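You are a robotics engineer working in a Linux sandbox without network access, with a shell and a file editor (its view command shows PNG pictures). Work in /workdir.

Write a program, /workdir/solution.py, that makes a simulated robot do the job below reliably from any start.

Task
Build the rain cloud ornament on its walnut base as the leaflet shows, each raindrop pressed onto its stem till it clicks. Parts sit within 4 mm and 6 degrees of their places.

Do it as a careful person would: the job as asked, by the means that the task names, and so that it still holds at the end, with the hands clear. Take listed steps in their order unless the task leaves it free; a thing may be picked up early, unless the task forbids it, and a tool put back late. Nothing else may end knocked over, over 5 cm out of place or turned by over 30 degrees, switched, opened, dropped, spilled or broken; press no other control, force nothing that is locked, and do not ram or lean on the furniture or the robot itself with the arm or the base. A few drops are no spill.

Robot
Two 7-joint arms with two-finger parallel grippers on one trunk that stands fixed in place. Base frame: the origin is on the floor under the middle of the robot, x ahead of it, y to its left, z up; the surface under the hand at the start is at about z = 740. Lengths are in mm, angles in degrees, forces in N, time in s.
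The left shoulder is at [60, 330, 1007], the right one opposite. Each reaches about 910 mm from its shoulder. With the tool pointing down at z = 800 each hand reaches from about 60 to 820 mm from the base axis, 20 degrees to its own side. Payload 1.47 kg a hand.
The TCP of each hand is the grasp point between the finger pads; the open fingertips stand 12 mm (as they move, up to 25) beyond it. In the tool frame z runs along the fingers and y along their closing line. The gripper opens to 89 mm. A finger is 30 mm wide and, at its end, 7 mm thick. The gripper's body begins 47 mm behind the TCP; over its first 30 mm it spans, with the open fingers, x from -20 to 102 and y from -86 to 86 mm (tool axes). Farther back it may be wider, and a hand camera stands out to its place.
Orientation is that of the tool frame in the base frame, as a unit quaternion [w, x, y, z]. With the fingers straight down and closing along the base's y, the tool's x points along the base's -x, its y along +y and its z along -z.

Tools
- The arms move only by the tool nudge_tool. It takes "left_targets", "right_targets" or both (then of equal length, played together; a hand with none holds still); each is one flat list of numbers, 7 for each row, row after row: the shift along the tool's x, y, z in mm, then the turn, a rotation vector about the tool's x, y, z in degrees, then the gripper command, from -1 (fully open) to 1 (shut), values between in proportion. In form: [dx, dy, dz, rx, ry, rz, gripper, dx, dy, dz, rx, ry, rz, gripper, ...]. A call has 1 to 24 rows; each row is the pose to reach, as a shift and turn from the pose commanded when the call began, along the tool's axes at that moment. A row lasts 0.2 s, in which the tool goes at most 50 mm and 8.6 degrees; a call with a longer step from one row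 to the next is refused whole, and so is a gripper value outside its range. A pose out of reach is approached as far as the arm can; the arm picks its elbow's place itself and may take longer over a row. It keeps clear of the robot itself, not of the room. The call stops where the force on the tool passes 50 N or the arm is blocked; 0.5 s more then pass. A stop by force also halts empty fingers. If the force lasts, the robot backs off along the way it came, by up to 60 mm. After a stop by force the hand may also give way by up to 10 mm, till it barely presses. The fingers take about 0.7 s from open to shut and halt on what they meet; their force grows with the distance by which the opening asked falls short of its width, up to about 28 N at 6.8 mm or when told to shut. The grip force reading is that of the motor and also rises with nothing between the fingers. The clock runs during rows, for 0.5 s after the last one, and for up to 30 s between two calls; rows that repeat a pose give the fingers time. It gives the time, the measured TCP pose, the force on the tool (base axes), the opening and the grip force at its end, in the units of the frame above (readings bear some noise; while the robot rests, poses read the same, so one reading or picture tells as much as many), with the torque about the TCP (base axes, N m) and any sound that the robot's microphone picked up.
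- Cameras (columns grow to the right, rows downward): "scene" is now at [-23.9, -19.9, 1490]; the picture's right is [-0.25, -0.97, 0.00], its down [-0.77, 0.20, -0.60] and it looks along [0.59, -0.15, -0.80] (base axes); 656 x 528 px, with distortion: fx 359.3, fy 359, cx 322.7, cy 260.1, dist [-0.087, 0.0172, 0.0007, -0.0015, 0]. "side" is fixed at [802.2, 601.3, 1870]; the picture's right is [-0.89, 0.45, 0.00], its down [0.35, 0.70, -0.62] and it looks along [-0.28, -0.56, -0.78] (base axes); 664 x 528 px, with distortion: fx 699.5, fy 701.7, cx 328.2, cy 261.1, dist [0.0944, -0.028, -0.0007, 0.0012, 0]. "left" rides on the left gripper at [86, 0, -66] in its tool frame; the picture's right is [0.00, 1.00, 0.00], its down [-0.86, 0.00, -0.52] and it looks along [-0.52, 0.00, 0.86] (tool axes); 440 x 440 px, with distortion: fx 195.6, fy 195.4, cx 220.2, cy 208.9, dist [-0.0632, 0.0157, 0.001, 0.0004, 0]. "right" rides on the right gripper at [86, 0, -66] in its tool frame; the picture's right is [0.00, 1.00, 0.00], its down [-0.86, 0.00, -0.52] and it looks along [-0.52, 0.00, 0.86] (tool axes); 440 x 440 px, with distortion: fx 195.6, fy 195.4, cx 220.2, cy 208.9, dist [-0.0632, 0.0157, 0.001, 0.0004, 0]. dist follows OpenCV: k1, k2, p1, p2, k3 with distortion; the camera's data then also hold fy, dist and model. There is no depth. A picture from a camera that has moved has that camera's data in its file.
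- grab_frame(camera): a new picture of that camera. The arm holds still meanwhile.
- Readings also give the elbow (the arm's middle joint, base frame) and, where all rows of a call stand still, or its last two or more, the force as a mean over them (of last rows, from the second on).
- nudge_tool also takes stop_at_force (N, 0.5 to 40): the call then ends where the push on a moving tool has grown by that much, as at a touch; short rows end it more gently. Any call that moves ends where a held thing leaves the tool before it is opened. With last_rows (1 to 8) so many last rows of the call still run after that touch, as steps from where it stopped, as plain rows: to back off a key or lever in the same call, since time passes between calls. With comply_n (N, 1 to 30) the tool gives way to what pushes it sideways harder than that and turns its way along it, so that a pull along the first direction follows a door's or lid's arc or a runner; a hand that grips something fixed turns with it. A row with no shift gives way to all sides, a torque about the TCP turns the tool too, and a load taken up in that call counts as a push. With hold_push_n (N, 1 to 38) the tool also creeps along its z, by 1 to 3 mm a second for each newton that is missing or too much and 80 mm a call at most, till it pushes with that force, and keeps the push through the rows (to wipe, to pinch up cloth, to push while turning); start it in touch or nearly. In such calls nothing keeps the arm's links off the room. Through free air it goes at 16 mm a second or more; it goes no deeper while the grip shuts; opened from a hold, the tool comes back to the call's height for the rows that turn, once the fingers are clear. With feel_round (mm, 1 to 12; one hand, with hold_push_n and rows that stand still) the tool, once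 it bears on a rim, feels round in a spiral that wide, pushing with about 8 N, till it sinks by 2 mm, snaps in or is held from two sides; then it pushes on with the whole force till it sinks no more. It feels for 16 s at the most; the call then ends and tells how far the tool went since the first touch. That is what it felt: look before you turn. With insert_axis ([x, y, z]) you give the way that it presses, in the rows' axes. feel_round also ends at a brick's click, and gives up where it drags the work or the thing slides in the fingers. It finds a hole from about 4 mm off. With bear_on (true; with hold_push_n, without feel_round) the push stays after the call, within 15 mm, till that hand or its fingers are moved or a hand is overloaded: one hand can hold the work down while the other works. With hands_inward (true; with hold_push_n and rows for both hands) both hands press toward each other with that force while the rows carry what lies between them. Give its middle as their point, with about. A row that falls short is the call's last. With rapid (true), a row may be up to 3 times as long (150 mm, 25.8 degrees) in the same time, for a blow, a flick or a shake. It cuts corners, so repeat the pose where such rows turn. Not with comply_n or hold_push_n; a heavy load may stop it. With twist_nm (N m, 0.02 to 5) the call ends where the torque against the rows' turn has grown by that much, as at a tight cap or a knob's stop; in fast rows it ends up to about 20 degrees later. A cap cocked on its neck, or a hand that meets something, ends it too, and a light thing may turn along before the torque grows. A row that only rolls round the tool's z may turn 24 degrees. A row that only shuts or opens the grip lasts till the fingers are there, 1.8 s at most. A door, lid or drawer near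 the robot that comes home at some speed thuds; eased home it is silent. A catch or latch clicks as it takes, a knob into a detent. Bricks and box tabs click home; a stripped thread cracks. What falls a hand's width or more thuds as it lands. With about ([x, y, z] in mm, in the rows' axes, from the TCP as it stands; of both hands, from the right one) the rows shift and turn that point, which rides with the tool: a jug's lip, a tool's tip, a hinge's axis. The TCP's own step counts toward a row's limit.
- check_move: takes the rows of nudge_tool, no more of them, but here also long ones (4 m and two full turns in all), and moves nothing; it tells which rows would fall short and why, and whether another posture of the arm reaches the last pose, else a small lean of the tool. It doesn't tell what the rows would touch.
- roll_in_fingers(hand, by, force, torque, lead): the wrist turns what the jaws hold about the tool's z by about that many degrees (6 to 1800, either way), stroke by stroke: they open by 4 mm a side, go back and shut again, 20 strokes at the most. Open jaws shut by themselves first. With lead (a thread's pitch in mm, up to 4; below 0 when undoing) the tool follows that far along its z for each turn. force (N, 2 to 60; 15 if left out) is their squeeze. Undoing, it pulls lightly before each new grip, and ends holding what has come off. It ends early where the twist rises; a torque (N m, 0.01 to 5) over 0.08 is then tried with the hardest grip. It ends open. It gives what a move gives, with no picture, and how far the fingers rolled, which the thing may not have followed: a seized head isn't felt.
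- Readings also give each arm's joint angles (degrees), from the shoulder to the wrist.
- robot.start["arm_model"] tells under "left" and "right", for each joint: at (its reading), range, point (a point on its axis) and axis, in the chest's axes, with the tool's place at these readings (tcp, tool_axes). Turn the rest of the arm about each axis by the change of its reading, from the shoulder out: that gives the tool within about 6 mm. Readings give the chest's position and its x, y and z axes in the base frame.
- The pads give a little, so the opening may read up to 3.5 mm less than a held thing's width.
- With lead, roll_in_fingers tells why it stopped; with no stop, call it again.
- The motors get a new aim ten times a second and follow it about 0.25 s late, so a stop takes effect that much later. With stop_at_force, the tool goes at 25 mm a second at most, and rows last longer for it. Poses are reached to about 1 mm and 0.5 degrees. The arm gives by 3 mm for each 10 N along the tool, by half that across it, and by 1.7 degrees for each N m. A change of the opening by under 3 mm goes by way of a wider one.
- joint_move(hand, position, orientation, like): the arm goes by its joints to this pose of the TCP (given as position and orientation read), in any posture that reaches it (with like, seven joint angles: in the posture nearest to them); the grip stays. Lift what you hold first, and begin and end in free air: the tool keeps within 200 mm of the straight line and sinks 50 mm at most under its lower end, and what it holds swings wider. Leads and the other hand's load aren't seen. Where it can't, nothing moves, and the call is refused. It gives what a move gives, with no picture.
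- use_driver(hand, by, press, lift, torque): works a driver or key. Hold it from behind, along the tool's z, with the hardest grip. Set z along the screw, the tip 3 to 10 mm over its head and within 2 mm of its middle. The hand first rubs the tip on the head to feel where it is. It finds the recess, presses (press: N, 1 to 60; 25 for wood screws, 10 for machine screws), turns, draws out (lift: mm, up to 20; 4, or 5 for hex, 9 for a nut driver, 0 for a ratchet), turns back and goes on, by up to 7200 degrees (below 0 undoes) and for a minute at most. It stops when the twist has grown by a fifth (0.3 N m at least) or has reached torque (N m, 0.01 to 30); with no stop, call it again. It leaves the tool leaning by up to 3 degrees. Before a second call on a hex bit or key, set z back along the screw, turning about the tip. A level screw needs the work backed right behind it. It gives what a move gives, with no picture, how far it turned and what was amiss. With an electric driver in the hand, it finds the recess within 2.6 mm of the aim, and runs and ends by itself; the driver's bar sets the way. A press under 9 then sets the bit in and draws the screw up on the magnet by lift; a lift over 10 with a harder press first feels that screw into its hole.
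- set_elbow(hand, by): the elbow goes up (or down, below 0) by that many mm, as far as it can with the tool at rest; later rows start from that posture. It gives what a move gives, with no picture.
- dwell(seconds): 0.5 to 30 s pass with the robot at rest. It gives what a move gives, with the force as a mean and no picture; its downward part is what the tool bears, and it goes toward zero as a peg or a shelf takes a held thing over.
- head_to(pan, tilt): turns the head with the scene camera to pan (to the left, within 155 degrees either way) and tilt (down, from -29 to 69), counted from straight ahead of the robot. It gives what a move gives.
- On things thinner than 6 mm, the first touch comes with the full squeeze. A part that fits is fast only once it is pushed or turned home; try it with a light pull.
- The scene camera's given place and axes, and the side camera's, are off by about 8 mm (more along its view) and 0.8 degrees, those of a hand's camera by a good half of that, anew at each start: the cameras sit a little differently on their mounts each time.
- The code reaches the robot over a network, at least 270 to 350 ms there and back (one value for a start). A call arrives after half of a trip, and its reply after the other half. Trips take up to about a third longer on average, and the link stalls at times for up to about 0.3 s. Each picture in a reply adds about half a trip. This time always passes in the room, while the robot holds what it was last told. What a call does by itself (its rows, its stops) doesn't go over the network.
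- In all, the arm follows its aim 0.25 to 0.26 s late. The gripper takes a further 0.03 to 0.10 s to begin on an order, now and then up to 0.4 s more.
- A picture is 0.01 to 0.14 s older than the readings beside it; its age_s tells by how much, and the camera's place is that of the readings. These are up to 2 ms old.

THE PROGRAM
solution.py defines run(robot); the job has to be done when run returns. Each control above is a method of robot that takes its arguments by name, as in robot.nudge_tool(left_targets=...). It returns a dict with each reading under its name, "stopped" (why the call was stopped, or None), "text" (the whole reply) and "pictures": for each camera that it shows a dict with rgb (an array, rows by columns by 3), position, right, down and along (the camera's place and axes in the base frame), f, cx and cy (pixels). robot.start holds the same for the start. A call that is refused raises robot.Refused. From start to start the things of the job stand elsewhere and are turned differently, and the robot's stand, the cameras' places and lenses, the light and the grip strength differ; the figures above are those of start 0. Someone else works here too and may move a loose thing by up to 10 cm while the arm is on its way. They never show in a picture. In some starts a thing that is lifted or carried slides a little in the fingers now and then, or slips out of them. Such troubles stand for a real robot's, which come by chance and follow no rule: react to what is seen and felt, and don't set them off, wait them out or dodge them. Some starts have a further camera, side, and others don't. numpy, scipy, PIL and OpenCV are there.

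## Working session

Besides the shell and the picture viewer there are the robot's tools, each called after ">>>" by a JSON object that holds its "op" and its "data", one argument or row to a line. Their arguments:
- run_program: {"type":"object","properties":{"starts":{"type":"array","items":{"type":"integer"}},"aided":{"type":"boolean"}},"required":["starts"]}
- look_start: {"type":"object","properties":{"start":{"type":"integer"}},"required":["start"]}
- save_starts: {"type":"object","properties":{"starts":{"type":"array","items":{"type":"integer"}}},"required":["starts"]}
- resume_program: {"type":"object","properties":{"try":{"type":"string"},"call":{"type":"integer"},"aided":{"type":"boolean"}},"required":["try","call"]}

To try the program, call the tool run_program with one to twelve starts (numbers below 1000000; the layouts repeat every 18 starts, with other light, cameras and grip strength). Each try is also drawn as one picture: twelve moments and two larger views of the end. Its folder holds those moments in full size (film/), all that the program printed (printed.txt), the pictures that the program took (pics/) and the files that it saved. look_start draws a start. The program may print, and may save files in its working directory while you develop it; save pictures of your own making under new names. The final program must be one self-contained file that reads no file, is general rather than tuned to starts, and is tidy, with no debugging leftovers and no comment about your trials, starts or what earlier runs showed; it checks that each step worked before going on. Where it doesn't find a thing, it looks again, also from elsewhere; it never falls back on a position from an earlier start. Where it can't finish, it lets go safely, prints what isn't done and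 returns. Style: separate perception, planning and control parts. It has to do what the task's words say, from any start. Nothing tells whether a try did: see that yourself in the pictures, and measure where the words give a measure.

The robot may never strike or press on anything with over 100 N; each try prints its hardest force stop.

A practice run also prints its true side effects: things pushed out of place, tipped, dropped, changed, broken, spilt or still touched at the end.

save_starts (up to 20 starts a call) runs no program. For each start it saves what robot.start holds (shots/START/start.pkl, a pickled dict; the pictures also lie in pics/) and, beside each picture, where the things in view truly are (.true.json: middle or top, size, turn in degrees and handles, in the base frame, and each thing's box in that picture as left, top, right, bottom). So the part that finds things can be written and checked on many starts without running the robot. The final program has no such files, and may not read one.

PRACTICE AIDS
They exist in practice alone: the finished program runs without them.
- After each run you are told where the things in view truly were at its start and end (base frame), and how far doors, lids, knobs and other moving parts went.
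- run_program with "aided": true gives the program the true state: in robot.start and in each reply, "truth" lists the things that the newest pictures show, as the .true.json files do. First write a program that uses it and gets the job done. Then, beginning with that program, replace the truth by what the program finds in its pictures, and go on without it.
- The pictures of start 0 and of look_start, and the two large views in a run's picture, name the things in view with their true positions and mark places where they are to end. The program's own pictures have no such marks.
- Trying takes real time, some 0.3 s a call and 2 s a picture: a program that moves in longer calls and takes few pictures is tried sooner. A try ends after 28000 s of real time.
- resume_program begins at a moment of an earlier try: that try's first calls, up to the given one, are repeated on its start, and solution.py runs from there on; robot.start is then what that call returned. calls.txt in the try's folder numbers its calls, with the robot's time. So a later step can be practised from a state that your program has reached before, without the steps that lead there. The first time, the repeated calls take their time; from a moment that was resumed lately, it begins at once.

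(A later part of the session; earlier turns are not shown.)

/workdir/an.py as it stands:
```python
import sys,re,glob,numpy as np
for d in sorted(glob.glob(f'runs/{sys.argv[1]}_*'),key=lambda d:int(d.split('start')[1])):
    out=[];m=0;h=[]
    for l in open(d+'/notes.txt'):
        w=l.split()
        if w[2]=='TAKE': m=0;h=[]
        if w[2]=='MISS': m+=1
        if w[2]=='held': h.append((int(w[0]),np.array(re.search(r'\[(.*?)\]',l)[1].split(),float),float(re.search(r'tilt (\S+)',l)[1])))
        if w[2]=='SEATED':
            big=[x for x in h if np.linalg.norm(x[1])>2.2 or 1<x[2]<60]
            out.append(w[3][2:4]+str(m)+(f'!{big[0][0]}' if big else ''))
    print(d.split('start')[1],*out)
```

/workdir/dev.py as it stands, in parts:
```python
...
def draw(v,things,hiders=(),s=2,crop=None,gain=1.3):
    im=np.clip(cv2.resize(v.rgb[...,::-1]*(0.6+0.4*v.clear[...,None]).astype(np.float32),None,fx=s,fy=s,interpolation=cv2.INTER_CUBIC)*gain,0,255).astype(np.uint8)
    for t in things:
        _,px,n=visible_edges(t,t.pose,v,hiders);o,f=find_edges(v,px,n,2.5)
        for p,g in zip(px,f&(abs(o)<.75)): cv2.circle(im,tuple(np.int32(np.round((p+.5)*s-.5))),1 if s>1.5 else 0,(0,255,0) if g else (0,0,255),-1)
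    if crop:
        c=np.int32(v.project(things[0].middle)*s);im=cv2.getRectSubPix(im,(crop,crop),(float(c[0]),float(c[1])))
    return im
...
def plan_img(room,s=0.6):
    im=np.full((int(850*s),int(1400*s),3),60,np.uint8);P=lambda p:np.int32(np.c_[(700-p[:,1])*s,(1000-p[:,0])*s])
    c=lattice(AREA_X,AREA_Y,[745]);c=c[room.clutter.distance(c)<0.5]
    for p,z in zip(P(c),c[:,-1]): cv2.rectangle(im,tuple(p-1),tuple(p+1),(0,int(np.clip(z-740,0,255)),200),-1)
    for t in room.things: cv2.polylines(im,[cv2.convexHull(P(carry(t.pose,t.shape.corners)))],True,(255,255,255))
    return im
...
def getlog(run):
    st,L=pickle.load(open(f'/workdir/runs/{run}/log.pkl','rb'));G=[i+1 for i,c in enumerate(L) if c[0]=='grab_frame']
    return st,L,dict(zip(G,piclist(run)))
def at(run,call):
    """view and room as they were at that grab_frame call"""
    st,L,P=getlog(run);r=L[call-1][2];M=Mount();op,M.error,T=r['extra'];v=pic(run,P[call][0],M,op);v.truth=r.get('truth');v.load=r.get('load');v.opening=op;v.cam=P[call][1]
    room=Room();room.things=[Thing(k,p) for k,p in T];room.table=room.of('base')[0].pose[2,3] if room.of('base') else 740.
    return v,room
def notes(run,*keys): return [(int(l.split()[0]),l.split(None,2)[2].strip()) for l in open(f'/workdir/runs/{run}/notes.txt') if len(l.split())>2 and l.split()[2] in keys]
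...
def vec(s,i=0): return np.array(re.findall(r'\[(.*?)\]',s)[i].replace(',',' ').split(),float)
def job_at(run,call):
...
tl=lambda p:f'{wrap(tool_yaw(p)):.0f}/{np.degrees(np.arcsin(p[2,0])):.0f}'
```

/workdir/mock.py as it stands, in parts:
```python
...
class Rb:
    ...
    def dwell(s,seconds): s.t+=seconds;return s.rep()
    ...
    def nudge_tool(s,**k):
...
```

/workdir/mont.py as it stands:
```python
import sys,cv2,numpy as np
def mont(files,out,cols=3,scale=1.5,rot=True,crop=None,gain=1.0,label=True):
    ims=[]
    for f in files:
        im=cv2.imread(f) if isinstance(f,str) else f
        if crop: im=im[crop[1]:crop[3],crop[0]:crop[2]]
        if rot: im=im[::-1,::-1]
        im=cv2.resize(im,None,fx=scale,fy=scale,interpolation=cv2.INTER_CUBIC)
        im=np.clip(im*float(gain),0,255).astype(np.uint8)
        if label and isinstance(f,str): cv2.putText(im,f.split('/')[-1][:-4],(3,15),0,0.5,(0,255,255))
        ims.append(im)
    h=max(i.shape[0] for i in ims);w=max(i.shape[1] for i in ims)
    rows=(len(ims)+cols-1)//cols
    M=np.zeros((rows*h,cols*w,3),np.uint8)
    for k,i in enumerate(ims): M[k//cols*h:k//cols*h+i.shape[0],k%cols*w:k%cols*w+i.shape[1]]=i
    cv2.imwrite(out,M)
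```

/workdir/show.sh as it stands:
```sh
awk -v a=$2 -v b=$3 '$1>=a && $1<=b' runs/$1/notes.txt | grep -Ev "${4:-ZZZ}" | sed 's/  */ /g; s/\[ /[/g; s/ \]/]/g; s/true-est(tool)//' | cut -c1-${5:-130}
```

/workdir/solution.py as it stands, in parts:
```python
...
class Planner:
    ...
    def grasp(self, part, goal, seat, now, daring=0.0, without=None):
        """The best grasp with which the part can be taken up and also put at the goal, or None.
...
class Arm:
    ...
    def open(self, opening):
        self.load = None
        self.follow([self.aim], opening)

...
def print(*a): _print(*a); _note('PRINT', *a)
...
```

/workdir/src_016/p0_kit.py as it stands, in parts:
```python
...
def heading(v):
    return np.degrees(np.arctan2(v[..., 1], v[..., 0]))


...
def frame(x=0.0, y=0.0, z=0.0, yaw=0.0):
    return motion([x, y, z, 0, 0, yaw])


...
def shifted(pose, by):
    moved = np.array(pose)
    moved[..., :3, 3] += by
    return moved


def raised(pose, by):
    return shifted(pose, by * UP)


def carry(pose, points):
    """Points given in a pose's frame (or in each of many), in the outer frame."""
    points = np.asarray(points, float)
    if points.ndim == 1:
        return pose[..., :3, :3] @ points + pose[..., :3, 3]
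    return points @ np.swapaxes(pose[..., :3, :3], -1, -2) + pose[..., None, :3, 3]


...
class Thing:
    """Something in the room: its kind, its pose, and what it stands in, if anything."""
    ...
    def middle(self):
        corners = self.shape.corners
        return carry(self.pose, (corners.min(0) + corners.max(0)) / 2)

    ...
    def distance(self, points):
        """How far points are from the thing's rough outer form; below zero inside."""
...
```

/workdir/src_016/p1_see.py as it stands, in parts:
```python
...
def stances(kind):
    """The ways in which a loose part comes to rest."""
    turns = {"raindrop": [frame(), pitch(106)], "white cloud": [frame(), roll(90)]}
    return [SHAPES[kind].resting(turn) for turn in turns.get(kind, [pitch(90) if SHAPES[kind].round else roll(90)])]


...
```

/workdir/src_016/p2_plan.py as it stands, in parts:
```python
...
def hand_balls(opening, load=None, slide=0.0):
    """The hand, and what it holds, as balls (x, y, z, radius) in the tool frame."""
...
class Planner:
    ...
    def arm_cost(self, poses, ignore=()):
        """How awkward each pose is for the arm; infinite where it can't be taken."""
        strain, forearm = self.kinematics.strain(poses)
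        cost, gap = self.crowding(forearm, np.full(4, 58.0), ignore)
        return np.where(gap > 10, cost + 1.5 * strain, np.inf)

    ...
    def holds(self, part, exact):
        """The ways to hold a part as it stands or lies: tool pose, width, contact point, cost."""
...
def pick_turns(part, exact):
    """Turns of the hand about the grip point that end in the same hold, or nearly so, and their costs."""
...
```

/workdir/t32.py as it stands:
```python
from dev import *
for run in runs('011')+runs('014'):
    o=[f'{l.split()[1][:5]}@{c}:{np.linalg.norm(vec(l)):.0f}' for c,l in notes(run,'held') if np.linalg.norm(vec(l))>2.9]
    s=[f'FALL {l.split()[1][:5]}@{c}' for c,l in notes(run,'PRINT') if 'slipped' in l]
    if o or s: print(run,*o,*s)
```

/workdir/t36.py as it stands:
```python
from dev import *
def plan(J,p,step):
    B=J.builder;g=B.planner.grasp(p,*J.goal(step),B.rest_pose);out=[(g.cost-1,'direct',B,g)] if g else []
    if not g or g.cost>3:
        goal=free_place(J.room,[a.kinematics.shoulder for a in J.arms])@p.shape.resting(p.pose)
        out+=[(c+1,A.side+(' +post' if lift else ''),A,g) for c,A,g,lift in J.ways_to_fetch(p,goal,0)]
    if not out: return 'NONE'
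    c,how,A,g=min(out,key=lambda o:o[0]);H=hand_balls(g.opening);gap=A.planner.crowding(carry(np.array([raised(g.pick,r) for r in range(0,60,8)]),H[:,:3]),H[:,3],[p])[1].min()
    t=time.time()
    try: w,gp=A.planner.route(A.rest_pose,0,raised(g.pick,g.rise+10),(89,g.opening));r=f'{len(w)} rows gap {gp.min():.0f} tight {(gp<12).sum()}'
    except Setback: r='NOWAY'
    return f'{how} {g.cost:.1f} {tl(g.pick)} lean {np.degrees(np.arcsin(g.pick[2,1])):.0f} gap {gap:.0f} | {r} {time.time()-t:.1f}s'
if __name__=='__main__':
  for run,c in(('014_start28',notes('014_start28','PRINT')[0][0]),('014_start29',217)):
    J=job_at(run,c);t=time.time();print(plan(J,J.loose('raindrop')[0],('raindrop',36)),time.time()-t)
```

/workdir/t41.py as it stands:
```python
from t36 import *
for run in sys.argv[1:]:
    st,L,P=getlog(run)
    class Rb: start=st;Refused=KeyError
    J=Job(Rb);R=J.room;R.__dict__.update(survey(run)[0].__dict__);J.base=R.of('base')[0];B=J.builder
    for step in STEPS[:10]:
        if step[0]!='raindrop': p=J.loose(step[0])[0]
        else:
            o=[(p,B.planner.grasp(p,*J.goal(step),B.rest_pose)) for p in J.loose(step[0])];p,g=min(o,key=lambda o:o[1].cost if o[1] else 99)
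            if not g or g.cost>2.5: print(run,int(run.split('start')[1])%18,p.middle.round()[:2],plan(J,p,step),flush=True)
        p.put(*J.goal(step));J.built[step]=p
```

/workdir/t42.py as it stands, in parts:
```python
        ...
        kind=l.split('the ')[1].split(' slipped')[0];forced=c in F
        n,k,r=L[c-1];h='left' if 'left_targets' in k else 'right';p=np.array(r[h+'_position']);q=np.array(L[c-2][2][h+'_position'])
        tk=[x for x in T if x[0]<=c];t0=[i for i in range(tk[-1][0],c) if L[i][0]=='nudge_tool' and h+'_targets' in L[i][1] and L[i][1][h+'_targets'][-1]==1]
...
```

```bash
cd /workdir && sed -i "s/q=np.array(L\[c-2\]\[2\]\[h+'_position'\])/q=np.array(next(x[2][h+'_position'] for x in L[c-2::-1] if h+'_position' in x[2]))/" t42.py; python t42.py | sed 's/array//; s/  */ /g; s/\. / /g' | grep -v " F [^r]"
```

```text
011 14 raind take# 8 held 6s [364 -8 817.] [ 521 -225 916.] row 13 17 -> None
011 17 raind take# 10 held 3s [698 64 768.] [697 64 820.] 7 -> None
012 0 F raind take# 9 held 8s [408 -24 923.] [408 -24 923.] 1 -> (([203., 176.]), 286)
012 0 F raind take# 11 held 4s [ 632 -179 807.] [ 632 -179 807.] 1 -> (([ 630., -180.]), 1)
012 0 F raind take# 13 held 4s [ 631 -180 786.] [ 631 -180 786.] 1 -> (([ 630., -180.]), 0)
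012 0 F raind take# 15 held 8s [ 394 -246 909.] [ 394 -246 909.] 1 -> (([ 571., -332.]), 196)
012 5 F raind take# 7 held 7s [388 16 921.] [388 16 921.] 1 -> (([ 385., -118.]), 134)
012 5 F raind take# 9 held 4s [ 472 -348 804.] [ 472 -348 804.] 1 -> (([ 472., -348.]), 0)
012 5 F raind take# 11 held 8s [700 76 994.] [700 76 994.] 1 -> (([712., 253.]), 177)
012 5 F raind take# 13 held 10s [334 15 966.] [334 15 966.] 1 -> None
012 11 F raind take# 8 held 10s [ 463 -137 867.] [ 463 -137 867.] 1 -> (([448., -78.]), 60)
012 11 F raind take# 10 held 5s [ 542 -423 816.] [ 542 -423 816.] 1 -> (([ 543., -415.]), 8)
012 11 F raind take# 12 held 8s [709 156 942.] [709 156 942.] 1 -> (([784., 152.]), 74)
012 16 short take# 3 held 2s [596 92 803.] [597 93 844.] 6 -> (([598., 90.]), 3)
012 16 long take# 6 held 7s [641 31 897.] [ 570 -337 916.] row 17 17 -> (([ 526., -298.]), 59)
012 16 F raind take# 13 held 7s [ 502 -118 919.] [ 502 -118 919.] 1 -> (([502., -53.]), 64)
012 16 F raind take# 15 held 8s [ 558 -291 920.] [ 558 -291 920.] 1 -> (([ 505., -212.]), 95)
012 16 F raind take# 17 held 6s [585 -69 885.] [585 -70 885.] 1 -> (([585., -71.]), 1)
012 16 F raind take# 19 held 8s [488 76 926.] [488 76 926.] 1 -> (([558., 25.]), 86)
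014 19 raind take# 6 held 6s [514 -76 817.] [ 577 -240 922.] row 11 13 -> (([412., 166.]), 438)
014 29 raind take# 10 held 7s [750 147 821.] [ 473 75 1100.] row 18 22 -> (([737., 56.]), 264)
014 29 white take# 17 held 14s [ 536 -145 1006.] [ 537 -144 1005.] row 6 13 -> (([ 534., -252.]), 107)
014 52 raind take# 10 held 2s [585 -69 766.] [585 -70 818.] 7 -> (([692., -49.]), 109)
015 21 raind take# 10 held 7s [ 418 -395 827.] [ 580 -152 980.] row 16 17 -> (([ 510., -317.]), 179)
015 29 post take# 11 held 52s [ 220 -680 1120.] [ 475 -363 1059.] row 19 22 -> (([ 323., -474.]), 187)
015 47 raind take# 8 held 5s [ 754 -146 830.] [ 654 -169 947.] row 7 11 -> (([ 795., -264.]), 169)
016 54 raind take# 6 held 6s [502 -86 828.] [ 421 -239 934.] row 12 13 -> None
016 61 raind take# 7 held 2s [418 25 767.] [419 25 827.] 8 -> (([ 536., -366.]), 407)
016 64 raind take# 6 held 6s [548 18 829.] [ 425 -306 943.] row 14 17 -> (([ 544., -610.]), 326)
016 64 post take# 11 held 2s [ 394 427 1157.] [ 308 551 1156.] row 7 14 -> (([279., 497.]), 61)
```

```bash
cd /workdir && sed -i "s/runs('011')+runs('014')/runs('011')+runs('014')+runs('015')+runs('016')/" t32.py && python t32.py; python an.py 016
```

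```text
011_start10 short@61:3 short@65:3 short@71:3 long@162:4 long@165:4 long@169:4 long@172:4 long@175:4 long@178:4 long@181:5 long@184:4 long@187:4 long@190:4 long@193:5 long@196:4 long@199:4 long@202:4 long@205:4 long@208:4 long@212:4 long@216:4 long@219:4 long@222:4 long@225:4 long@228:4 long@231:4 long@234:4 long@237:4 long@240:4 long@243:4 long@246:4 long@249:4 long@252:4 long@255:4 long@259:4 long@263:4 long@266:4 long@269:4 long@272:4 long@275:4 long@278:4 long@281:4 long@284:4 long@287:4 long@290:4 long@293:4 long@296:4 long@299:4
011_start13 gray@281:4
011_start14 short@59:8 short@63:7 long@93:3 long@100:3 long@103:3 long@106:3 long@109:3 long@112:3 long@115:3 long@118:3 long@121:3 long@124:3 long@127:3 FALL raind@234
011_start15 short@82:3
011_start17 FALL raind@201
014_start19 FALL raind@130
014_start21 long@116:17 long@163:16 white@294:10 gray@343:4
014_start29 white@300:35 FALL raind@187 FALL white@304
014_start31 gray@268:4
014_start52 FALL raind@189
015_start21 FALL raind@204
015_start28 white@278:5
015_start29 FALL raind@194
015_start47 FALL raind@156
016_start54 FALL raind@166
016_start56 raind@157:3 white@240:31
016_start59 raind@166:3 raind@176:3
016_start61 FALL raind@180
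016_start62 white@247:6 sun@264:5
016_start64 short@49:3 sun@335:4 FALL raind@130 FALL raind@202
016_start83 sun@289:6
54 sh3 sh5 sh0 lo1 lo1 ra0 ra0 ra0 ra0
56 sh4 sh0 sh0 lo0 lo0 ra0 ra0!157 ra0 ra0 ra0 po0 po0 wh3!240 su0 gr0
58 sh0 sh0 sh0 lo0 lo0 ra0 ra0 ra0 ra0 ra0 po0 po0 wh0 su0 gr0
59 sh0 sh0 sh0 lo0 lo0 ra0 ra0 ra0 ra0!204
60 sh0 sh0 sh0 lo0 lo0 ra0 ra0 ra0 ra0 ra0 po0 po0 wh0 su0 gr0
61 sh0 sh13 sh0 lo0 lo0 ra0 ra0 ra0!219 ra0
62 sh0 sh0 sh0 lo0 lo0 ra0 ra0 ra0 ra0 ra0!204 po0 po0 wh0!247 su0!264 gr0
64 sh0!49 sh0 sh0!82 lo0 lo0 ra0 ra0 ra0 ra0!226 ra0 po0 po0 wh0 su1!335 gr0
65 sh0 sh0 sh0 lo0 lo0 ra0 ra0 ra0 ra0 ra0 po0 po0 wh0 su0 gr0
77 sh0 sh0 sh1 lo0 lo0 ra0 ra0 ra0 ra0 ra0 po0 po0 wh0 su0 gr0
80 sh0 sh1 sh0 lo0 lo0 ra0 ra0 ra0 ra0 ra0 po0 po0 wh0 su0 gr0
83 sh0 sh0 sh0 lo0!91 lo0 ra0 ra0 ra0 ra0 ra0 po0 po0 wh0 su0!289 gr0
```

```bash
cd /workdir
cat > mkx.py <<'EOF'
# scripted replay of a logged carry with another squeeze: mkx.py OPENING
from dev import *
C={}
for run in('016_start61','016_start54','016_start64','015_start21','015_start47','014_start19','014_start52','014_start29'):
    st,L,P=getlog(run);c=[c for c,l in notes(run,'PRINT') if 'raindrop slipped' in l][0];t=[x for x,l in notes(run,'TAKE') if x<c][-1]
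    i=next(i for i in range(t,c) if L[i][0]=='nudge_tool' and list(L[i][1].values())[0][-1]==1)
    C[run]=(L[i-1][2].get('right_position'),[L[j][1] for j in range(i,c)]);print(run,i,[x[0] for x in L[i:c]],C[run][0])
open('solution.py','w').write(f'''import numpy as np
C={C!r}
def run(robot):
    for p,calls in C.values():
        if np.linalg.norm(np.array(p)-robot.start['right_position'])<4:
            for k in calls:
                rows=np.reshape(k['right_targets'],(-1,7));rows[:,6]=1-2*{sys.argv[1]}/89
                r=robot.nudge_tool(**dict(k,right_targets=rows.ravel().tolist()))
                print(r['right_position'],r['right_gripper_width'],r['right_grip_force'],r['stopped'],r.get('heard'))
            r=robot.dwell(seconds=6);print(r['right_gripper_width'],r.get('heard'))
''')
EOF
python mkx.py 22.5
```

```text
016_start61 178 ['nudge_tool', 'nudge_tool'] [418.6, 25.2, 766.6]
016_start54 163 ['nudge_tool', 'nudge_tool', 'nudge_tool'] [502.9, -86.6, 767.2]
016_start64 127 ['nudge_tool', 'nudge_tool', 'nudge_tool'] [548.8, 18.4, 766.4]
015_start21 201 ['nudge_tool', 'nudge_tool', 'nudge_tool'] [417.0, -395.1, 766.0]
015_start47 153 ['nudge_tool', 'nudge_tool', 'nudge_tool'] [754.9, -146.0, 768.7]
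014_start19 127 ['nudge_tool', 'nudge_tool', 'nudge_tool'] [514.1, -75.8, 767.3]
014_start52 187 ['nudge_tool', 'nudge_tool'] [584.7, -68.9, 766.1]
014_start29 184 ['nudge_tool', 'nudge_tool', 'nudge_tool'] [219.5, -680.9, 1118.7]
```

>>> {"op": "resume_program", "data": {
  "try": "016_start61",
  "call": 178,
  "aided": true
}}

```text
start 61: the program ran to its end; ended at 428 s after 3 calls; force stops 0; side effects: rc drop4 is still touched; picture: runs/017_start61/film.png
truly, at the start (base frame, mm): walnut base middle [606.0, -183.0, 753.0], turned -91.0 degrees; brass post middle [642.0, 110.0, 832.0], turned -90.0 degrees; brass post middle [642.0, -10.0, 832.0], turned -90.0 degrees; short stem middle [598.0, 90.0, 775.0], turned -90.0 degrees; long stem middle [642.0, 70.0, 795.0], turned -90.0 degrees; short stem middle [598.0, 50.0, 775.0], turned -90.0 degrees; long stem middle [642.0, 30.0, 795.0], turned -90.0 degrees; short stem middle [598.0, 10.0, 775.0], turned -90.0 degrees; white cloud middle [692.0, -432.0, 793.0], turned -90.0 degrees; small gray cloud middle [540.0, -410.0, 779.0], turned -90.0 degrees; sun middle [540.0, -500.0, 790.0], turned -90.0 degrees; raindrop middle [326.0, -143.0, 758.0], turned -133.0 degrees; raindrop middle [716.0, -133.0, 758.0], turned 165.0 degrees; raindrop middle [747.0, 181.0, 758.0], turned -100.0 degrees; raindrop middle [419.0, 25.0, 758.0], turned 10.0 degrees; raindrop middle [481.0, 78.0, 758.0], turned 133.0 degrees
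truly, at the end (base frame, mm): walnut base middle [604.0, -183.0, 753.0], turned -91.0 degrees; brass post middle [642.0, 110.0, 832.0], turned -90.0 degrees; brass post middle [642.0, -10.0, 832.0], turned -90.0 degrees; short stem middle [605.0, -183.0, 778.0], turned -117.0 degrees; long stem middle [604.0, -219.0, 798.0], turned -61.0 degrees; short stem middle [605.0, -111.0, 778.0], turned -106.0 degrees; long stem middle [605.0, -147.0, 798.0], turned -121.0 degrees; short stem middle [603.0, -255.0, 778.0], turned -121.0 degrees; white cloud middle [692.0, -432.0, 793.0], turned -90.0 degrees; small gray cloud middle [540.0, -410.0, 779.0], turned -90.0 degrees; sun middle [540.0, -500.0, 790.0], turned -90.0 degrees; raindrop middle [326.0, -143.0, 758.0], turned -133.0 degrees; raindrop middle [716.0, -133.0, 758.0], turned 165.0 degrees; raindrop middle [747.0, 181.0, 758.0], turned -100.0 degrees; raindrop middle [419.0, 24.0, 818.0], turned 10.0 degrees; raindrop middle [605.0, -183.0, 817.0], turned 100.0 degrees
[418.7, 25.1, 766.5] 23.2 1.7 None None
[418.5, 25.0, 827.1] 23.2 1.7 None None
23.2 None
```

>>> {"op": "resume_program", "data": {
  "try": "016_start54",
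  "call": 163,
  "aided": true
}}

```text
start 54: the program ran to its end; ended at 380 s after 4 calls; force stops 0; side effects: none; picture: runs/018_start54/film.png
truly, at the start (base frame, mm): walnut base middle [422.0, -240.0, 753.0], turned -168.0 degrees; brass post middle [642.0, 110.0, 832.0], turned -90.0 degrees; brass post middle [642.0, -10.0, 832.0], turned -90.0 degrees; short stem middle [598.0, 90.0, 775.0], turned -90.0 degrees; long stem middle [642.0, 70.0, 795.0], turned -90.0 degrees; short stem middle [598.0, 50.0, 775.0], turned -90.0 degrees; long stem middle [642.0, 30.0, 795.0], turned -90.0 degrees; short stem middle [598.0, 10.0, 775.0], turned -90.0 degrees; white cloud middle [707.0, -408.0, 793.0], turned -86.0 degrees; small gray cloud middle [540.0, -410.0, 779.0], turned -90.0 degrees; sun middle [540.0, -500.0, 790.0], turned -90.0 degrees; raindrop middle [605.0, -239.0, 758.0], turned -68.0 degrees; raindrop middle [466.0, 200.0, 758.0], turned -175.0 degrees; raindrop middle [630.0, -181.0, 758.0], turned 31.0 degrees; raindrop middle [494.0, 98.0, 758.0], turned -146.0 degrees; raindrop middle [503.0, -86.0, 758.0], turned 9.0 degrees
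truly, at the end (base frame, mm): walnut base middle [422.0, -239.0, 753.0], turned -168.0 degrees; brass post middle [642.0, 110.0, 832.0], turned -90.0 degrees; brass post middle [642.0, -10.0, 832.0], turned -90.0 degrees; short stem middle [492.0, -224.0, 778.0], turned -134.0 degrees; long stem middle [387.0, -246.0, 798.0], turned 42.0 degrees; short stem middle [422.0, -239.0, 778.0], turned 162.0 degrees; long stem middle [457.0, -232.0, 798.0], turned -122.0 degrees; short stem middle [351.0, -254.0, 778.0], turned 162.0 degrees; white cloud middle [707.0, -408.0, 793.0], turned -86.0 degrees; small gray cloud middle [540.0, -410.0, 779.0], turned -90.0 degrees; sun middle [540.0, -500.0, 790.0], turned -90.0 degrees; raindrop middle [605.0, -239.0, 758.0], turned -68.0 degrees; raindrop middle [466.0, 200.0, 758.0], turned -175.0 degrees; raindrop middle [630.0, -181.0, 758.0], turned 31.0 degrees; raindrop middle [494.0, 98.0, 758.0], turned -146.0 degrees; raindrop middle [481.0, -265.0, 776.0], turned -14.0 degrees
[503.1, -86.5, 767.3] 36.3 0.4 None None
[503.2, -86.1, 827.4] 24.0 2.8 None None
[422.5, -239.4, 933.1] 22.6 0.0 stopped in row 12 (right hand): the held thing left the tool; the commanded pose is now the measured one thud
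22.6 None
```

>>> {"op": "resume_program", "data": {
  "try": "016_start64",
  "call": 127,
  "aided": true
}}

```text
start 64: the program ran to its end; ended at 337 s after 4 calls; force stops 0; side effects: rc drop5 is still touched; picture: runs/019_start64/film.png
truly, at the start (base frame, mm): walnut base middle [417.0, -348.0, 753.0], turned -86.0 degrees; brass post middle [692.0, 60.0, 832.0], turned -90.0 degrees; brass post middle [692.0, -60.0, 832.0], turned -90.0 degrees; short stem middle [648.0, 40.0, 775.0], turned -90.0 degrees; long stem middle [692.0, 20.0, 795.0], turned -90.0 degrees; short stem middle [648.0, 0.0, 775.0], turned -90.0 degrees; long stem middle [692.0, -20.0, 795.0], turned -90.0 degrees; short stem middle [648.0, -40.0, 775.0], turned -90.0 degrees; white cloud middle [675.0, -339.0, 793.0], turned -89.0 degrees; small gray cloud middle [590.0, -460.0, 779.0], turned -90.0 degrees; sun middle [590.0, -550.0, 790.0], turned -90.0 degrees; raindrop middle [548.0, -125.0, 758.0], turned -175.0 degrees; raindrop middle [763.0, -176.0, 758.0], turned 64.0 degrees; raindrop middle [729.0, 87.0, 758.0], turned -38.0 degrees; raindrop middle [778.0, -36.0, 758.0], turned -52.0 degrees; raindrop middle [548.0, 18.0, 758.0], turned 106.0 degrees
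truly, at the end (base frame, mm): walnut base middle [417.0, -348.0, 753.0], turned -86.0 degrees; brass post middle [692.0, 60.0, 832.0], turned -90.0 degrees; brass post middle [692.0, -60.0, 832.0], turned -90.0 degrees; short stem middle [412.0, -276.0, 778.0], turned 167.0 degrees; long stem middle [415.0, -312.0, 798.0], turned -56.0 degrees; short stem middle [417.0, -348.0, 778.0], turned 139.0 degrees; long stem middle [420.0, -384.0, 798.0], turned 139.0 degrees; short stem middle [423.0, -420.0, 778.0], turned 154.0 degrees; white cloud middle [675.0, -339.0, 793.0], turned -89.0 degrees; small gray cloud middle [590.0, -460.0, 779.0], turned -90.0 degrees; sun middle [590.0, -550.0, 790.0], turned -90.0 degrees; raindrop middle [548.0, -125.0, 758.0], turned -175.0 degrees; raindrop middle [763.0, -176.0, 758.0], turned 64.0 degrees; raindrop middle [729.0, 87.0, 758.0], turned -38.0 degrees; raindrop middle [778.0, -36.0, 758.0], turned -52.0 degrees; raindrop middle [416.0, -348.0, 864.0], turned 75.0 degrees
[548.2, 18.4, 768.5] 24.0 1.8 stopped in row 3 (right hand): the held thing left the tool; the commanded pose is now the measured one None
[547.3, 18.2, 830.2] 24.0 2.0 None None
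[416.0, -348.5, 874.9] 24.0 1.9 None None
24.0 None
```

```bash
cd /workdir
sed -i "s/,'014_start29'//; s/r\['stopped'\],r.get/(r['stopped'] or '')[:50],r['time_s'],r.get/" mkx.py; python mkx.py 21.5 >/dev/null
```

```text
(no output)
```

>>> {"op": "resume_program", "data": {
  "try": "016_start61",
  "call": 178,
  "aided": true
}}

```text
start 61: the program ran to its end; ended at 428 s after 3 calls; force stops 0; side effects: rc drop4 is still touched; picture: runs/020_start61/film.png
truly, at the start (base frame, mm): walnut base middle [606.0, -183.0, 753.0], turned -91.0 degrees; brass post middle [642.0, 110.0, 832.0], turned -90.0 degrees; brass post middle [642.0, -10.0, 832.0], turned -90.0 degrees; short stem middle [598.0, 90.0, 775.0], turned -90.0 degrees; long stem middle [642.0, 70.0, 795.0], turned -90.0 degrees; short stem middle [598.0, 50.0, 775.0], turned -90.0 degrees; long stem middle [642.0, 30.0, 795.0], turned -90.0 degrees; short stem middle [598.0, 10.0, 775.0], turned -90.0 degrees; white cloud middle [692.0, -432.0, 793.0], turned -90.0 degrees; small gray cloud middle [540.0, -410.0, 779.0], turned -90.0 degrees; sun middle [540.0, -500.0, 790.0], turned -90.0 degrees; raindrop middle [326.0, -143.0, 758.0], turned -133.0 degrees; raindrop middle [716.0, -133.0, 758.0], turned 165.0 degrees; raindrop middle [747.0, 181.0, 758.0], turned -100.0 degrees; raindrop middle [419.0, 25.0, 758.0], turned 10.0 degrees; raindrop middle [481.0, 78.0, 758.0], turned 133.0 degrees
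truly, at the end (base frame, mm): walnut base middle [604.0, -183.0, 753.0], turned -91.0 degrees; brass post middle [642.0, 110.0, 832.0], turned -90.0 degrees; brass post middle [642.0, -10.0, 832.0], turned -90.0 degrees; short stem middle [605.0, -183.0, 778.0], turned -117.0 degrees; long stem middle [604.0, -219.0, 798.0], turned -61.0 degrees; short stem middle [605.0, -111.0, 778.0], turned -106.0 degrees; long stem middle [605.0, -147.0, 798.0], turned -121.0 degrees; short stem middle [603.0, -255.0, 778.0], turned -121.0 degrees; white cloud middle [692.0, -432.0, 793.0], turned -90.0 degrees; small gray cloud middle [540.0, -410.0, 779.0], turned -90.0 degrees; sun middle [540.0, -500.0, 790.0], turned -90.0 degrees; raindrop middle [326.0, -143.0, 758.0], turned -133.0 degrees; raindrop middle [716.0, -133.0, 758.0], turned 165.0 degrees; raindrop middle [747.0, 181.0, 758.0], turned -100.0 degrees; raindrop middle [419.0, 24.0, 818.0], turned 10.0 degrees; raindrop middle [605.0, -183.0, 817.0], turned 100.0 degrees
[418.7, 25.1, 766.5] 23.2 4.0  418.5 None
[418.5, 25.0, 827.1] 23.2 4.0  421.0 None
23.2 None
```

>>> {"op": "resume_program", "data": {
  "try": "016_start64",
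  "call": 127,
  "aided": true
}}

```text
start 64: the program ran to its end; ended at 336 s after 4 calls; force stops 0; side effects: none; picture: runs/021_start64/film.png
truly, at the start (base frame, mm): walnut base middle [417.0, -348.0, 753.0], turned -86.0 degrees; brass post middle [692.0, 60.0, 832.0], turned -90.0 degrees; brass post middle [692.0, -60.0, 832.0], turned -90.0 degrees; short stem middle [648.0, 40.0, 775.0], turned -90.0 degrees; long stem middle [692.0, 20.0, 795.0], turned -90.0 degrees; short stem middle [648.0, 0.0, 775.0], turned -90.0 degrees; long stem middle [692.0, -20.0, 795.0], turned -90.0 degrees; short stem middle [648.0, -40.0, 775.0], turned -90.0 degrees; white cloud middle [675.0, -339.0, 793.0], turned -89.0 degrees; small gray cloud middle [590.0, -460.0, 779.0], turned -90.0 degrees; sun middle [590.0, -550.0, 790.0], turned -90.0 degrees; raindrop middle [548.0, -125.0, 758.0], turned -175.0 degrees; raindrop middle [763.0, -176.0, 758.0], turned 64.0 degrees; raindrop middle [729.0, 87.0, 758.0], turned -38.0 degrees; raindrop middle [778.0, -36.0, 758.0], turned -52.0 degrees; raindrop middle [548.0, 18.0, 758.0], turned 106.0 degrees
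truly, at the end (base frame, mm): walnut base middle [417.0, -348.0, 753.0], turned -86.0 degrees; brass post middle [692.0, 60.0, 832.0], turned -90.0 degrees; brass post middle [692.0, -60.0, 832.0], turned -90.0 degrees; short stem middle [412.0, -276.0, 778.0], turned 167.0 degrees; long stem middle [415.0, -312.0, 798.0], turned -56.0 degrees; short stem middle [417.0, -348.0, 778.0], turned 139.0 degrees; long stem middle [420.0, -384.0, 798.0], turned 139.0 degrees; short stem middle [423.0, -420.0, 778.0], turned 154.0 degrees; white cloud middle [675.0, -339.0, 793.0], turned -89.0 degrees; small gray cloud middle [590.0, -460.0, 779.0], turned -90.0 degrees; sun middle [590.0, -550.0, 790.0], turned -90.0 degrees; raindrop middle [548.0, -125.0, 758.0], turned -175.0 degrees; raindrop middle [763.0, -176.0, 758.0], turned 64.0 degrees; raindrop middle [729.0, 87.0, 758.0], turned -38.0 degrees; raindrop middle [778.0, -36.0, 758.0], turned -52.0 degrees; raindrop middle [660.0, -152.0, 750.0], turned -15.0 degrees
[548.2, 18.4, 768.5] 24.0 6.4  323.2 None
[547.5, 18.6, 830.7] 24.0 6.3  325.6 None
[416.6, -337.1, 946.2] 21.5 0.0 stopped in row 15 (right hand): the held thing lef 329.4 thud
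21.5 None
```

>>> {"op": "resume_program", "data": {
  "try": "014_start19",
  "call": 127,
  "aided": true
}}

```text
start 19: the program ran to its end; ended at 311 s after 4 calls; force stops 0; side effects: none; picture: runs/022_start19/film.png
truly, at the start (base frame, mm): walnut base middle [585.0, -260.0, 753.0], turned -90.0 degrees; brass post middle [642.0, 60.0, 832.0], turned -90.0 degrees; brass post middle [642.0, -60.0, 832.0], turned -90.0 degrees; short stem middle [598.0, 40.0, 775.0], turned -90.0 degrees; long stem middle [642.0, 20.0, 795.0], turned -90.0 degrees; short stem middle [598.0, 0.0, 775.0], turned -90.0 degrees; long stem middle [642.0, -20.0, 795.0], turned -90.0 degrees; short stem middle [598.0, -40.0, 775.0], turned -90.0 degrees; white cloud middle [671.0, -351.0, 793.0], turned -86.0 degrees; small gray cloud middle [540.0, -460.0, 779.0], turned -90.0 degrees; sun middle [540.0, -550.0, 790.0], turned -90.0 degrees; raindrop middle [382.0, -30.0, 758.0], turned 172.0 degrees; raindrop middle [515.0, -77.0, 758.0], turned 115.0 degrees; raindrop middle [380.0, -278.0, 758.0], turned -170.0 degrees; raindrop middle [707.0, -13.0, 758.0], turned -55.0 degrees; raindrop middle [699.0, -179.0, 758.0], turned 164.0 degrees
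truly, at the end (base frame, mm): walnut base middle [584.0, -260.0, 753.0], turned -90.0 degrees; brass post middle [642.0, 60.0, 832.0], turned -90.0 degrees; brass post middle [642.0, -60.0, 832.0], turned -90.0 degrees; short stem middle [584.0, -260.0, 778.0], turned -117.0 degrees; long stem middle [584.0, -296.0, 798.0], turned -120.0 degrees; short stem middle [583.0, -188.0, 778.0], turned -105.0 degrees; long stem middle [584.0, -224.0, 798.0], turned -120.0 degrees; short stem middle [584.0, -332.0, 778.0], turned -75.0 degrees; white cloud middle [671.0, -351.0, 793.0], turned -86.0 degrees; small gray cloud middle [540.0, -460.0, 779.0], turned -90.0 degrees; sun middle [540.0, -550.0, 790.0], turned -90.0 degrees; raindrop middle [382.0, -30.0, 758.0], turned 172.0 degrees; raindrop middle [513.0, -126.0, 750.0], turned -137.0 degrees; raindrop middle [380.0, -278.0, 758.0], turned -170.0 degrees; raindrop middle [707.0, -13.0, 758.0], turned -55.0 degrees; raindrop middle [699.0, -179.0, 758.0], turned 164.0 degrees
[514.0, -75.6, 767.3] 24.3 5.2  298.4 None
[513.8, -75.9, 817.5] 24.3 5.2  300.9 None
[577.0, -242.7, 921.2] 21.7 0.0 stopped in row 11 (right hand): the held thing lef 303.8 thud
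21.7 None
```

>>> {"op": "resume_program", "data": {
  "try": "015_start47",
  "call": 153,
  "aided": true
}}

```text
start 47: the program ran to its end; ended at 382 s after 4 calls; force stops 0; side effects: none; picture: runs/023_start47/film.png
truly, at the start (base frame, mm): walnut base middle [538.0, -144.0, 753.0], turned -4.0 degrees; brass post middle [692.0, 110.0, 832.0], turned -90.0 degrees; brass post middle [692.0, -10.0, 832.0], turned -90.0 degrees; short stem middle [648.0, 90.0, 775.0], turned -90.0 degrees; long stem middle [692.0, 70.0, 795.0], turned -90.0 degrees; short stem middle [648.0, 50.0, 775.0], turned -90.0 degrees; long stem middle [692.0, 30.0, 795.0], turned -90.0 degrees; short stem middle [648.0, 10.0, 775.0], turned -90.0 degrees; white cloud middle [720.0, -415.0, 793.0], turned -66.0 degrees; small gray cloud middle [590.0, -410.0, 779.0], turned -90.0 degrees; sun middle [590.0, -500.0, 790.0], turned -90.0 degrees; raindrop middle [536.0, 144.0, 758.0], turned -12.0 degrees; raindrop middle [757.0, -147.0, 758.0], turned -122.0 degrees; raindrop middle [750.0, 145.0, 758.0], turned -160.0 degrees; raindrop middle [558.0, 63.0, 758.0], turned 125.0 degrees; raindrop middle [544.0, -424.0, 758.0], turned -43.0 degrees
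truly, at the end (base frame, mm): walnut base middle [538.0, -144.0, 753.0], turned -4.0 degrees; brass post middle [692.0, 110.0, 832.0], turned -90.0 degrees; brass post middle [692.0, -10.0, 832.0], turned -90.0 degrees; short stem middle [539.0, -144.0, 778.0], turned -108.0 degrees; long stem middle [502.0, -142.0, 798.0], turned -64.0 degrees; short stem middle [467.0, -139.0, 778.0], turned -94.0 degrees; long stem middle [575.0, -146.0, 798.0], turned -94.0 degrees; short stem middle [610.0, -148.0, 778.0], turned -109.0 degrees; white cloud middle [720.0, -415.0, 793.0], turned -66.0 degrees; small gray cloud middle [590.0, -410.0, 779.0], turned -90.0 degrees; sun middle [590.0, -500.0, 790.0], turned -90.0 degrees; raindrop middle [467.0, -139.0, 817.0], turned -13.0 degrees; raindrop middle [713.0, -54.0, 750.0], turned -142.0 degrees; raindrop middle [750.0, 145.0, 758.0], turned -160.0 degrees; raindrop middle [539.0, -144.0, 817.0], turned 135.0 degrees; raindrop middle [544.0, -424.0, 758.0], turned -43.0 degrees
[754.7, -146.0, 768.7] 23.5 6.0  370.9 None
[754.4, -145.2, 830.2] 23.5 6.3  373.3 None
[655.4, -167.4, 947.4] 21.7 0.0 stopped in row 7 (right hand): the held thing left 375.4 None
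21.7 None
```

```bash
cd /workdir
cat > t43.py <<'EOF'
from dev import *
def why(J,p,top=3):
    for A in J.arms:
        PL=A.planner;H=list(PL.holds(p,False));T,_=pick_turns(p,False);rows=[];n=0
        for w in {h[1] for h in H}:
            P=np.array([h[0] for h in H if h[1]==w]);pv=np.array([frame(*h[2]) for h in H if h[1]==w])[:,None];picks=(pv@T@np.linalg.inv(pv)@P[:,None]).reshape(-1,4,4);hb=hand_balls(w+15)
            s=np.isfinite(PL.arm_cost(picks)+PL.arm_cost(raised(picks,62)));n+=s.sum()
            C=np.concatenate([carry(raised(picks,r),hb[:,:3]) for r in(0,31,62)],1);R=np.tile(hb[:,3],3);s&=(C[...,2]-R-np.minimum(.4*R,10)).min(1)>J.room.table-1
            G={(t.kind,*np.int32(t.middle[:2]).tolist()):(t.distance(C)-R).min(1) for t in J.room.things if t is not p};G['clutter',]=(J.room.clutter.distance(C)-R).min(1)
            K=list(G);M=np.array([G[k] for k in K])
            rows+=[(M[:,i].min(),w,tl(picks[i]),int(np.degrees(np.arcsin(picks[i][2,1]))),[(K[j][0],int(M[j,i])) for j in np.argsort(M[:,i])[:3]]) for i in np.flatnonzero(s)]
        print(A.side,'reach',n)
        for r in sorted(rows,key=lambda r:-r[0])[:top]: print('  ',*r[1:])
if __name__=='__main__':
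    ims=[]
    for run,c in(('016_start59',234),('016_start61',273)):
        J=job_at(run,c);f=[l for x,l in notes(run,'FOUND') if x==c][0];m,ax=vec(f),vec(f,1)
        st=stances('raindrop')[int(ax[2]<.9)];p=Thing('raindrop',frame(0,0,J.room.table,heading(ax))@st);p.pose=shifted(p.pose,(m-p.middle)*[1,1,0]);J.room.things.append(p);print(run,p.middle)
        why(J,p);v,room=at(run,c);ims+=[draw(v,[p],s=1.3),cv2.resize(plan_img(J.room),None,fx=572/510,fy=572/510)[:572]]
    cv2.imwrite('pics/a.png',np.vstack([np.hstack(ims[:2]),np.hstack(ims[2:])]))
EOF
python t43.py
```

```text
016_start59 [869.7   39.8  758.62]
left reach 0
right reach 0
016_start61 [ 536.3  -365.8   749.67]
left reach 36
   33 -55/62 -5 [('holder', -2), ('base', 6), ('gray cloud', 13)]
   33 -55/55 -5 [('holder', -2), ('base', 7), ('gray cloud', 12)]
   33 -55/58 -2 [('holder', -2), ('base', 4), ('gray cloud', 11)]
right reach 519
   33 -55/62 -5 [('holder', -2), ('base', 6), ('gray cloud', 13)]
   33 -55/55 -5 [('holder', -2), ('base', 7), ('gray cloud', 12)]
   24 -115/37 -11 [('holder', -2), ('gray cloud', -1), ('raindrop', 17)]
```

View /workdir/pics/a.png

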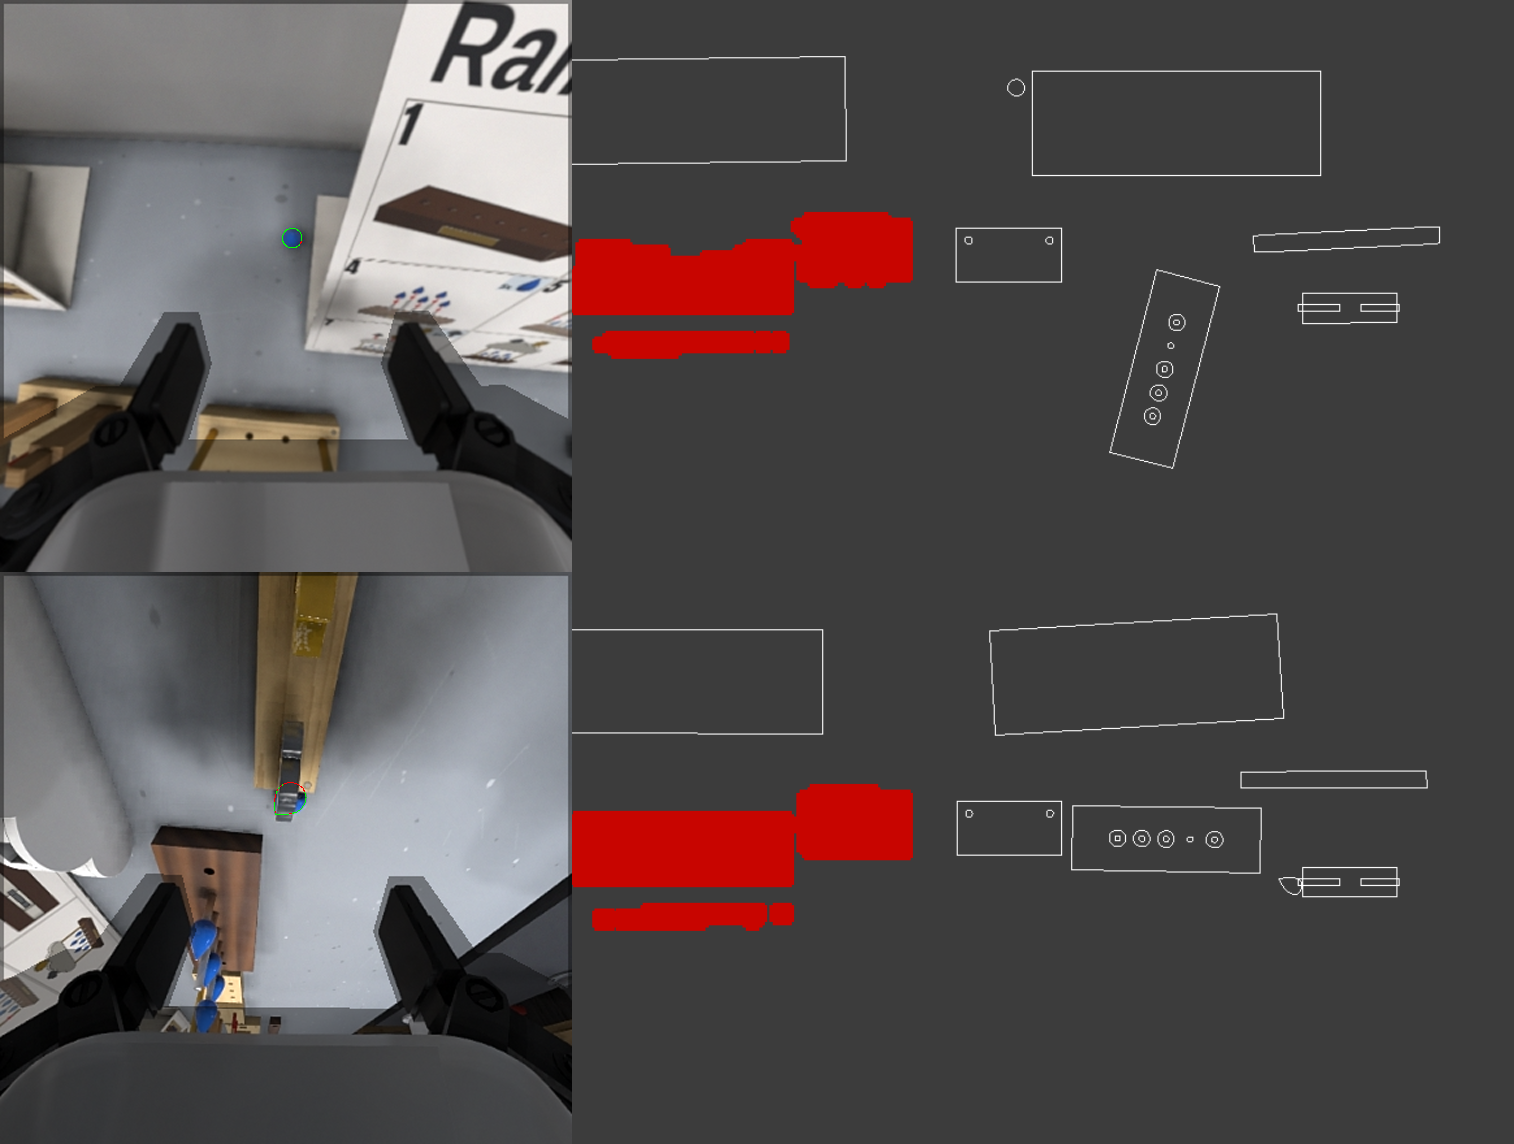

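```bash
cd /workdir && grep -n -E "TAKE|SEATED" runs/016_start61/notes.txt | head -4 | cut -c1-100; ./show.sh 016_start61 56 125 "feel [36] " 110 | head -24; echo; ./show.sh 016_start54 40 105 "feel [36] " 110 | head -24
cat > solution.py <<'EOF'
def run(robot):
    def g(w,n=1,z=0):
        r=robot.nudge_tool(right_targets=[0,0,z,0,0,0,1-2*w/89]*n)
        print(w,r['right_position'][2],r['right_gripper_width'],r['right_grip_force'],(r['stopped'] or '')[30:60],r['time_s'])
    g(0,3);g(22);g(22);g(22,2,-20);g(0);g(0);g(22);g(22);g(0,3)
EOF
```

```text
9:36 t83 TAKE r short stem [596.  50. 803.] yaw0 tilt7 cost1.3
15:52 t132 SEATED ('short stem', -72) [ 604. -111.  853.] yaw-16 tilt8 [ -9  31  37 102 -30  49  58]
16:52 t132 TAKE r short stem [595.  91. 802.] yaw150 tilt-15 cost1.1
67:114 t253 SEATED ('short stem', 0) [ 602. -182.  852.] yaw119 tilt-15 [ 20  23   0 107 -20  48 -85
58 t152 feel 4 [-0.4 -0.1 0.1] [-0.2, 0.2, 0.1] 
60 t156 tight [11, 28, 52, 68, 68, 61, 61, 66, 68, 68, 68, 68, 68, 34, 17]
63 t162 held short stem  [-0.7 0.8 0.1] tilt 0 w 8.2 27.9
63 t162 track base True 0.99 [-0.2 0.1 -0.] true-est [1.1 0.4 0.1]
63 t162 INSERT [604. -181. 805.] yaw119 tilt-15
67 t171 MISS [0.1 -0.]
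70 t176 MISS [0.4 -0.2]
73 t181 MISS [-1.5 -0.5]
77 t189 RIM 18.0
80 t194 MISS [0.4 -0.2]
83 t199 MISS [-1.4 -0.9]
86 t204 MISS [-0.2 -0.3]
89 t209 MISS [0.1 -0.2]
92 t214 MISS [-1.1 -0.3]
95 t219 MISS [0.6 -0.3]
98 t224 MISS [1.3 0.7]
101 t229 MISS [-0.7 -0.4]
104 t234 MISS [-1.1 0.7]
107 t240 MISS [1.9 -0.3]
111 t250 feel 15 [0.4 -0.9 20.5] [0.4, -0.1, 0.6] stop
114 t253 SEATED ('short stem', 0) [602. -182. 852.] yaw119 tilt-15 [20 23 0 107 -20 48 -85]
114 t253 TAKE r short stem [595. 11. 802.] yaw165 tilt-15 cost1.1
117 t265 feel 4 [-0.2 0.6 0.5] [0.4, -0.1, -0.9] 
119 t269 tight [11, 25, 52, 68, 68, 68, 68, 68, 68, 68, 68, 68, 68, 68, 68, 68, 34, 17]

44 t110 feel 4 [0.3 0.5 0.7] [-0.9, -0.2, 0.3] 
46 t114 tight [11, 26, 40, 68, 68, 68, 68, 68, 68, 68, 68, 68, 68, 68, 34, 17]
49 t120 held short stem  [1. 0. 1.] tilt 0 w 7.9 28.0
49 t120 track base True 1.00 [0.1 -0.4 0.] true-est [0.5 -0.2 -0.7]
49 t120 INSERT [491. -223. 807.] yaw117 tilt-15
53 t127 MISS [-0.7 -0.1]
56 t132 MISS [0.8 -0.3]
59 t136 MISS [-0.2 -0.1]
63 t144 RIM 18.0
69 t156 UNWIND right 38 [-24 -15 31 98 7 94 -102]
72 t160 SEATED ('short stem', -72) [447. -196. 944.] yaw149 tilt-12 [19 -14 3 138 -11 50 -118]
72 t160 TAKE r short stem [597. 50. 803.] yaw180 tilt-7 cost1.2
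75 t170 feel 4 [0.4 -0.1 0.4] [0.2, -0.3, 0.2] 
77 t174 tight [11, 27, 41, 57, 58, 64, 68, 68, 68, 68, 68, 68, 68, 68, 68, 67, 67, 68, 68, 68, 34, 17]
80 t182 held short stem  [1. 0.1 0.3] tilt 0 w 7.8 28.0
80 t182 track base True 0.96 [-0.3 -0.5 0.1] true-est [0.3 -0.7 -0.7]
80 t182 INSERT [422. -238. 807.] yaw72 tilt-7
84 t189 MISS [0.9 0.3]
87 t194 MISS [-0. 0.2]
90 t198 MISS [-0.6 -0.]
94 t206 RIM 18.0
97 t211 MISS [-0.4 -0.1]
100 t216 MISS [1.2 -0.4]
```

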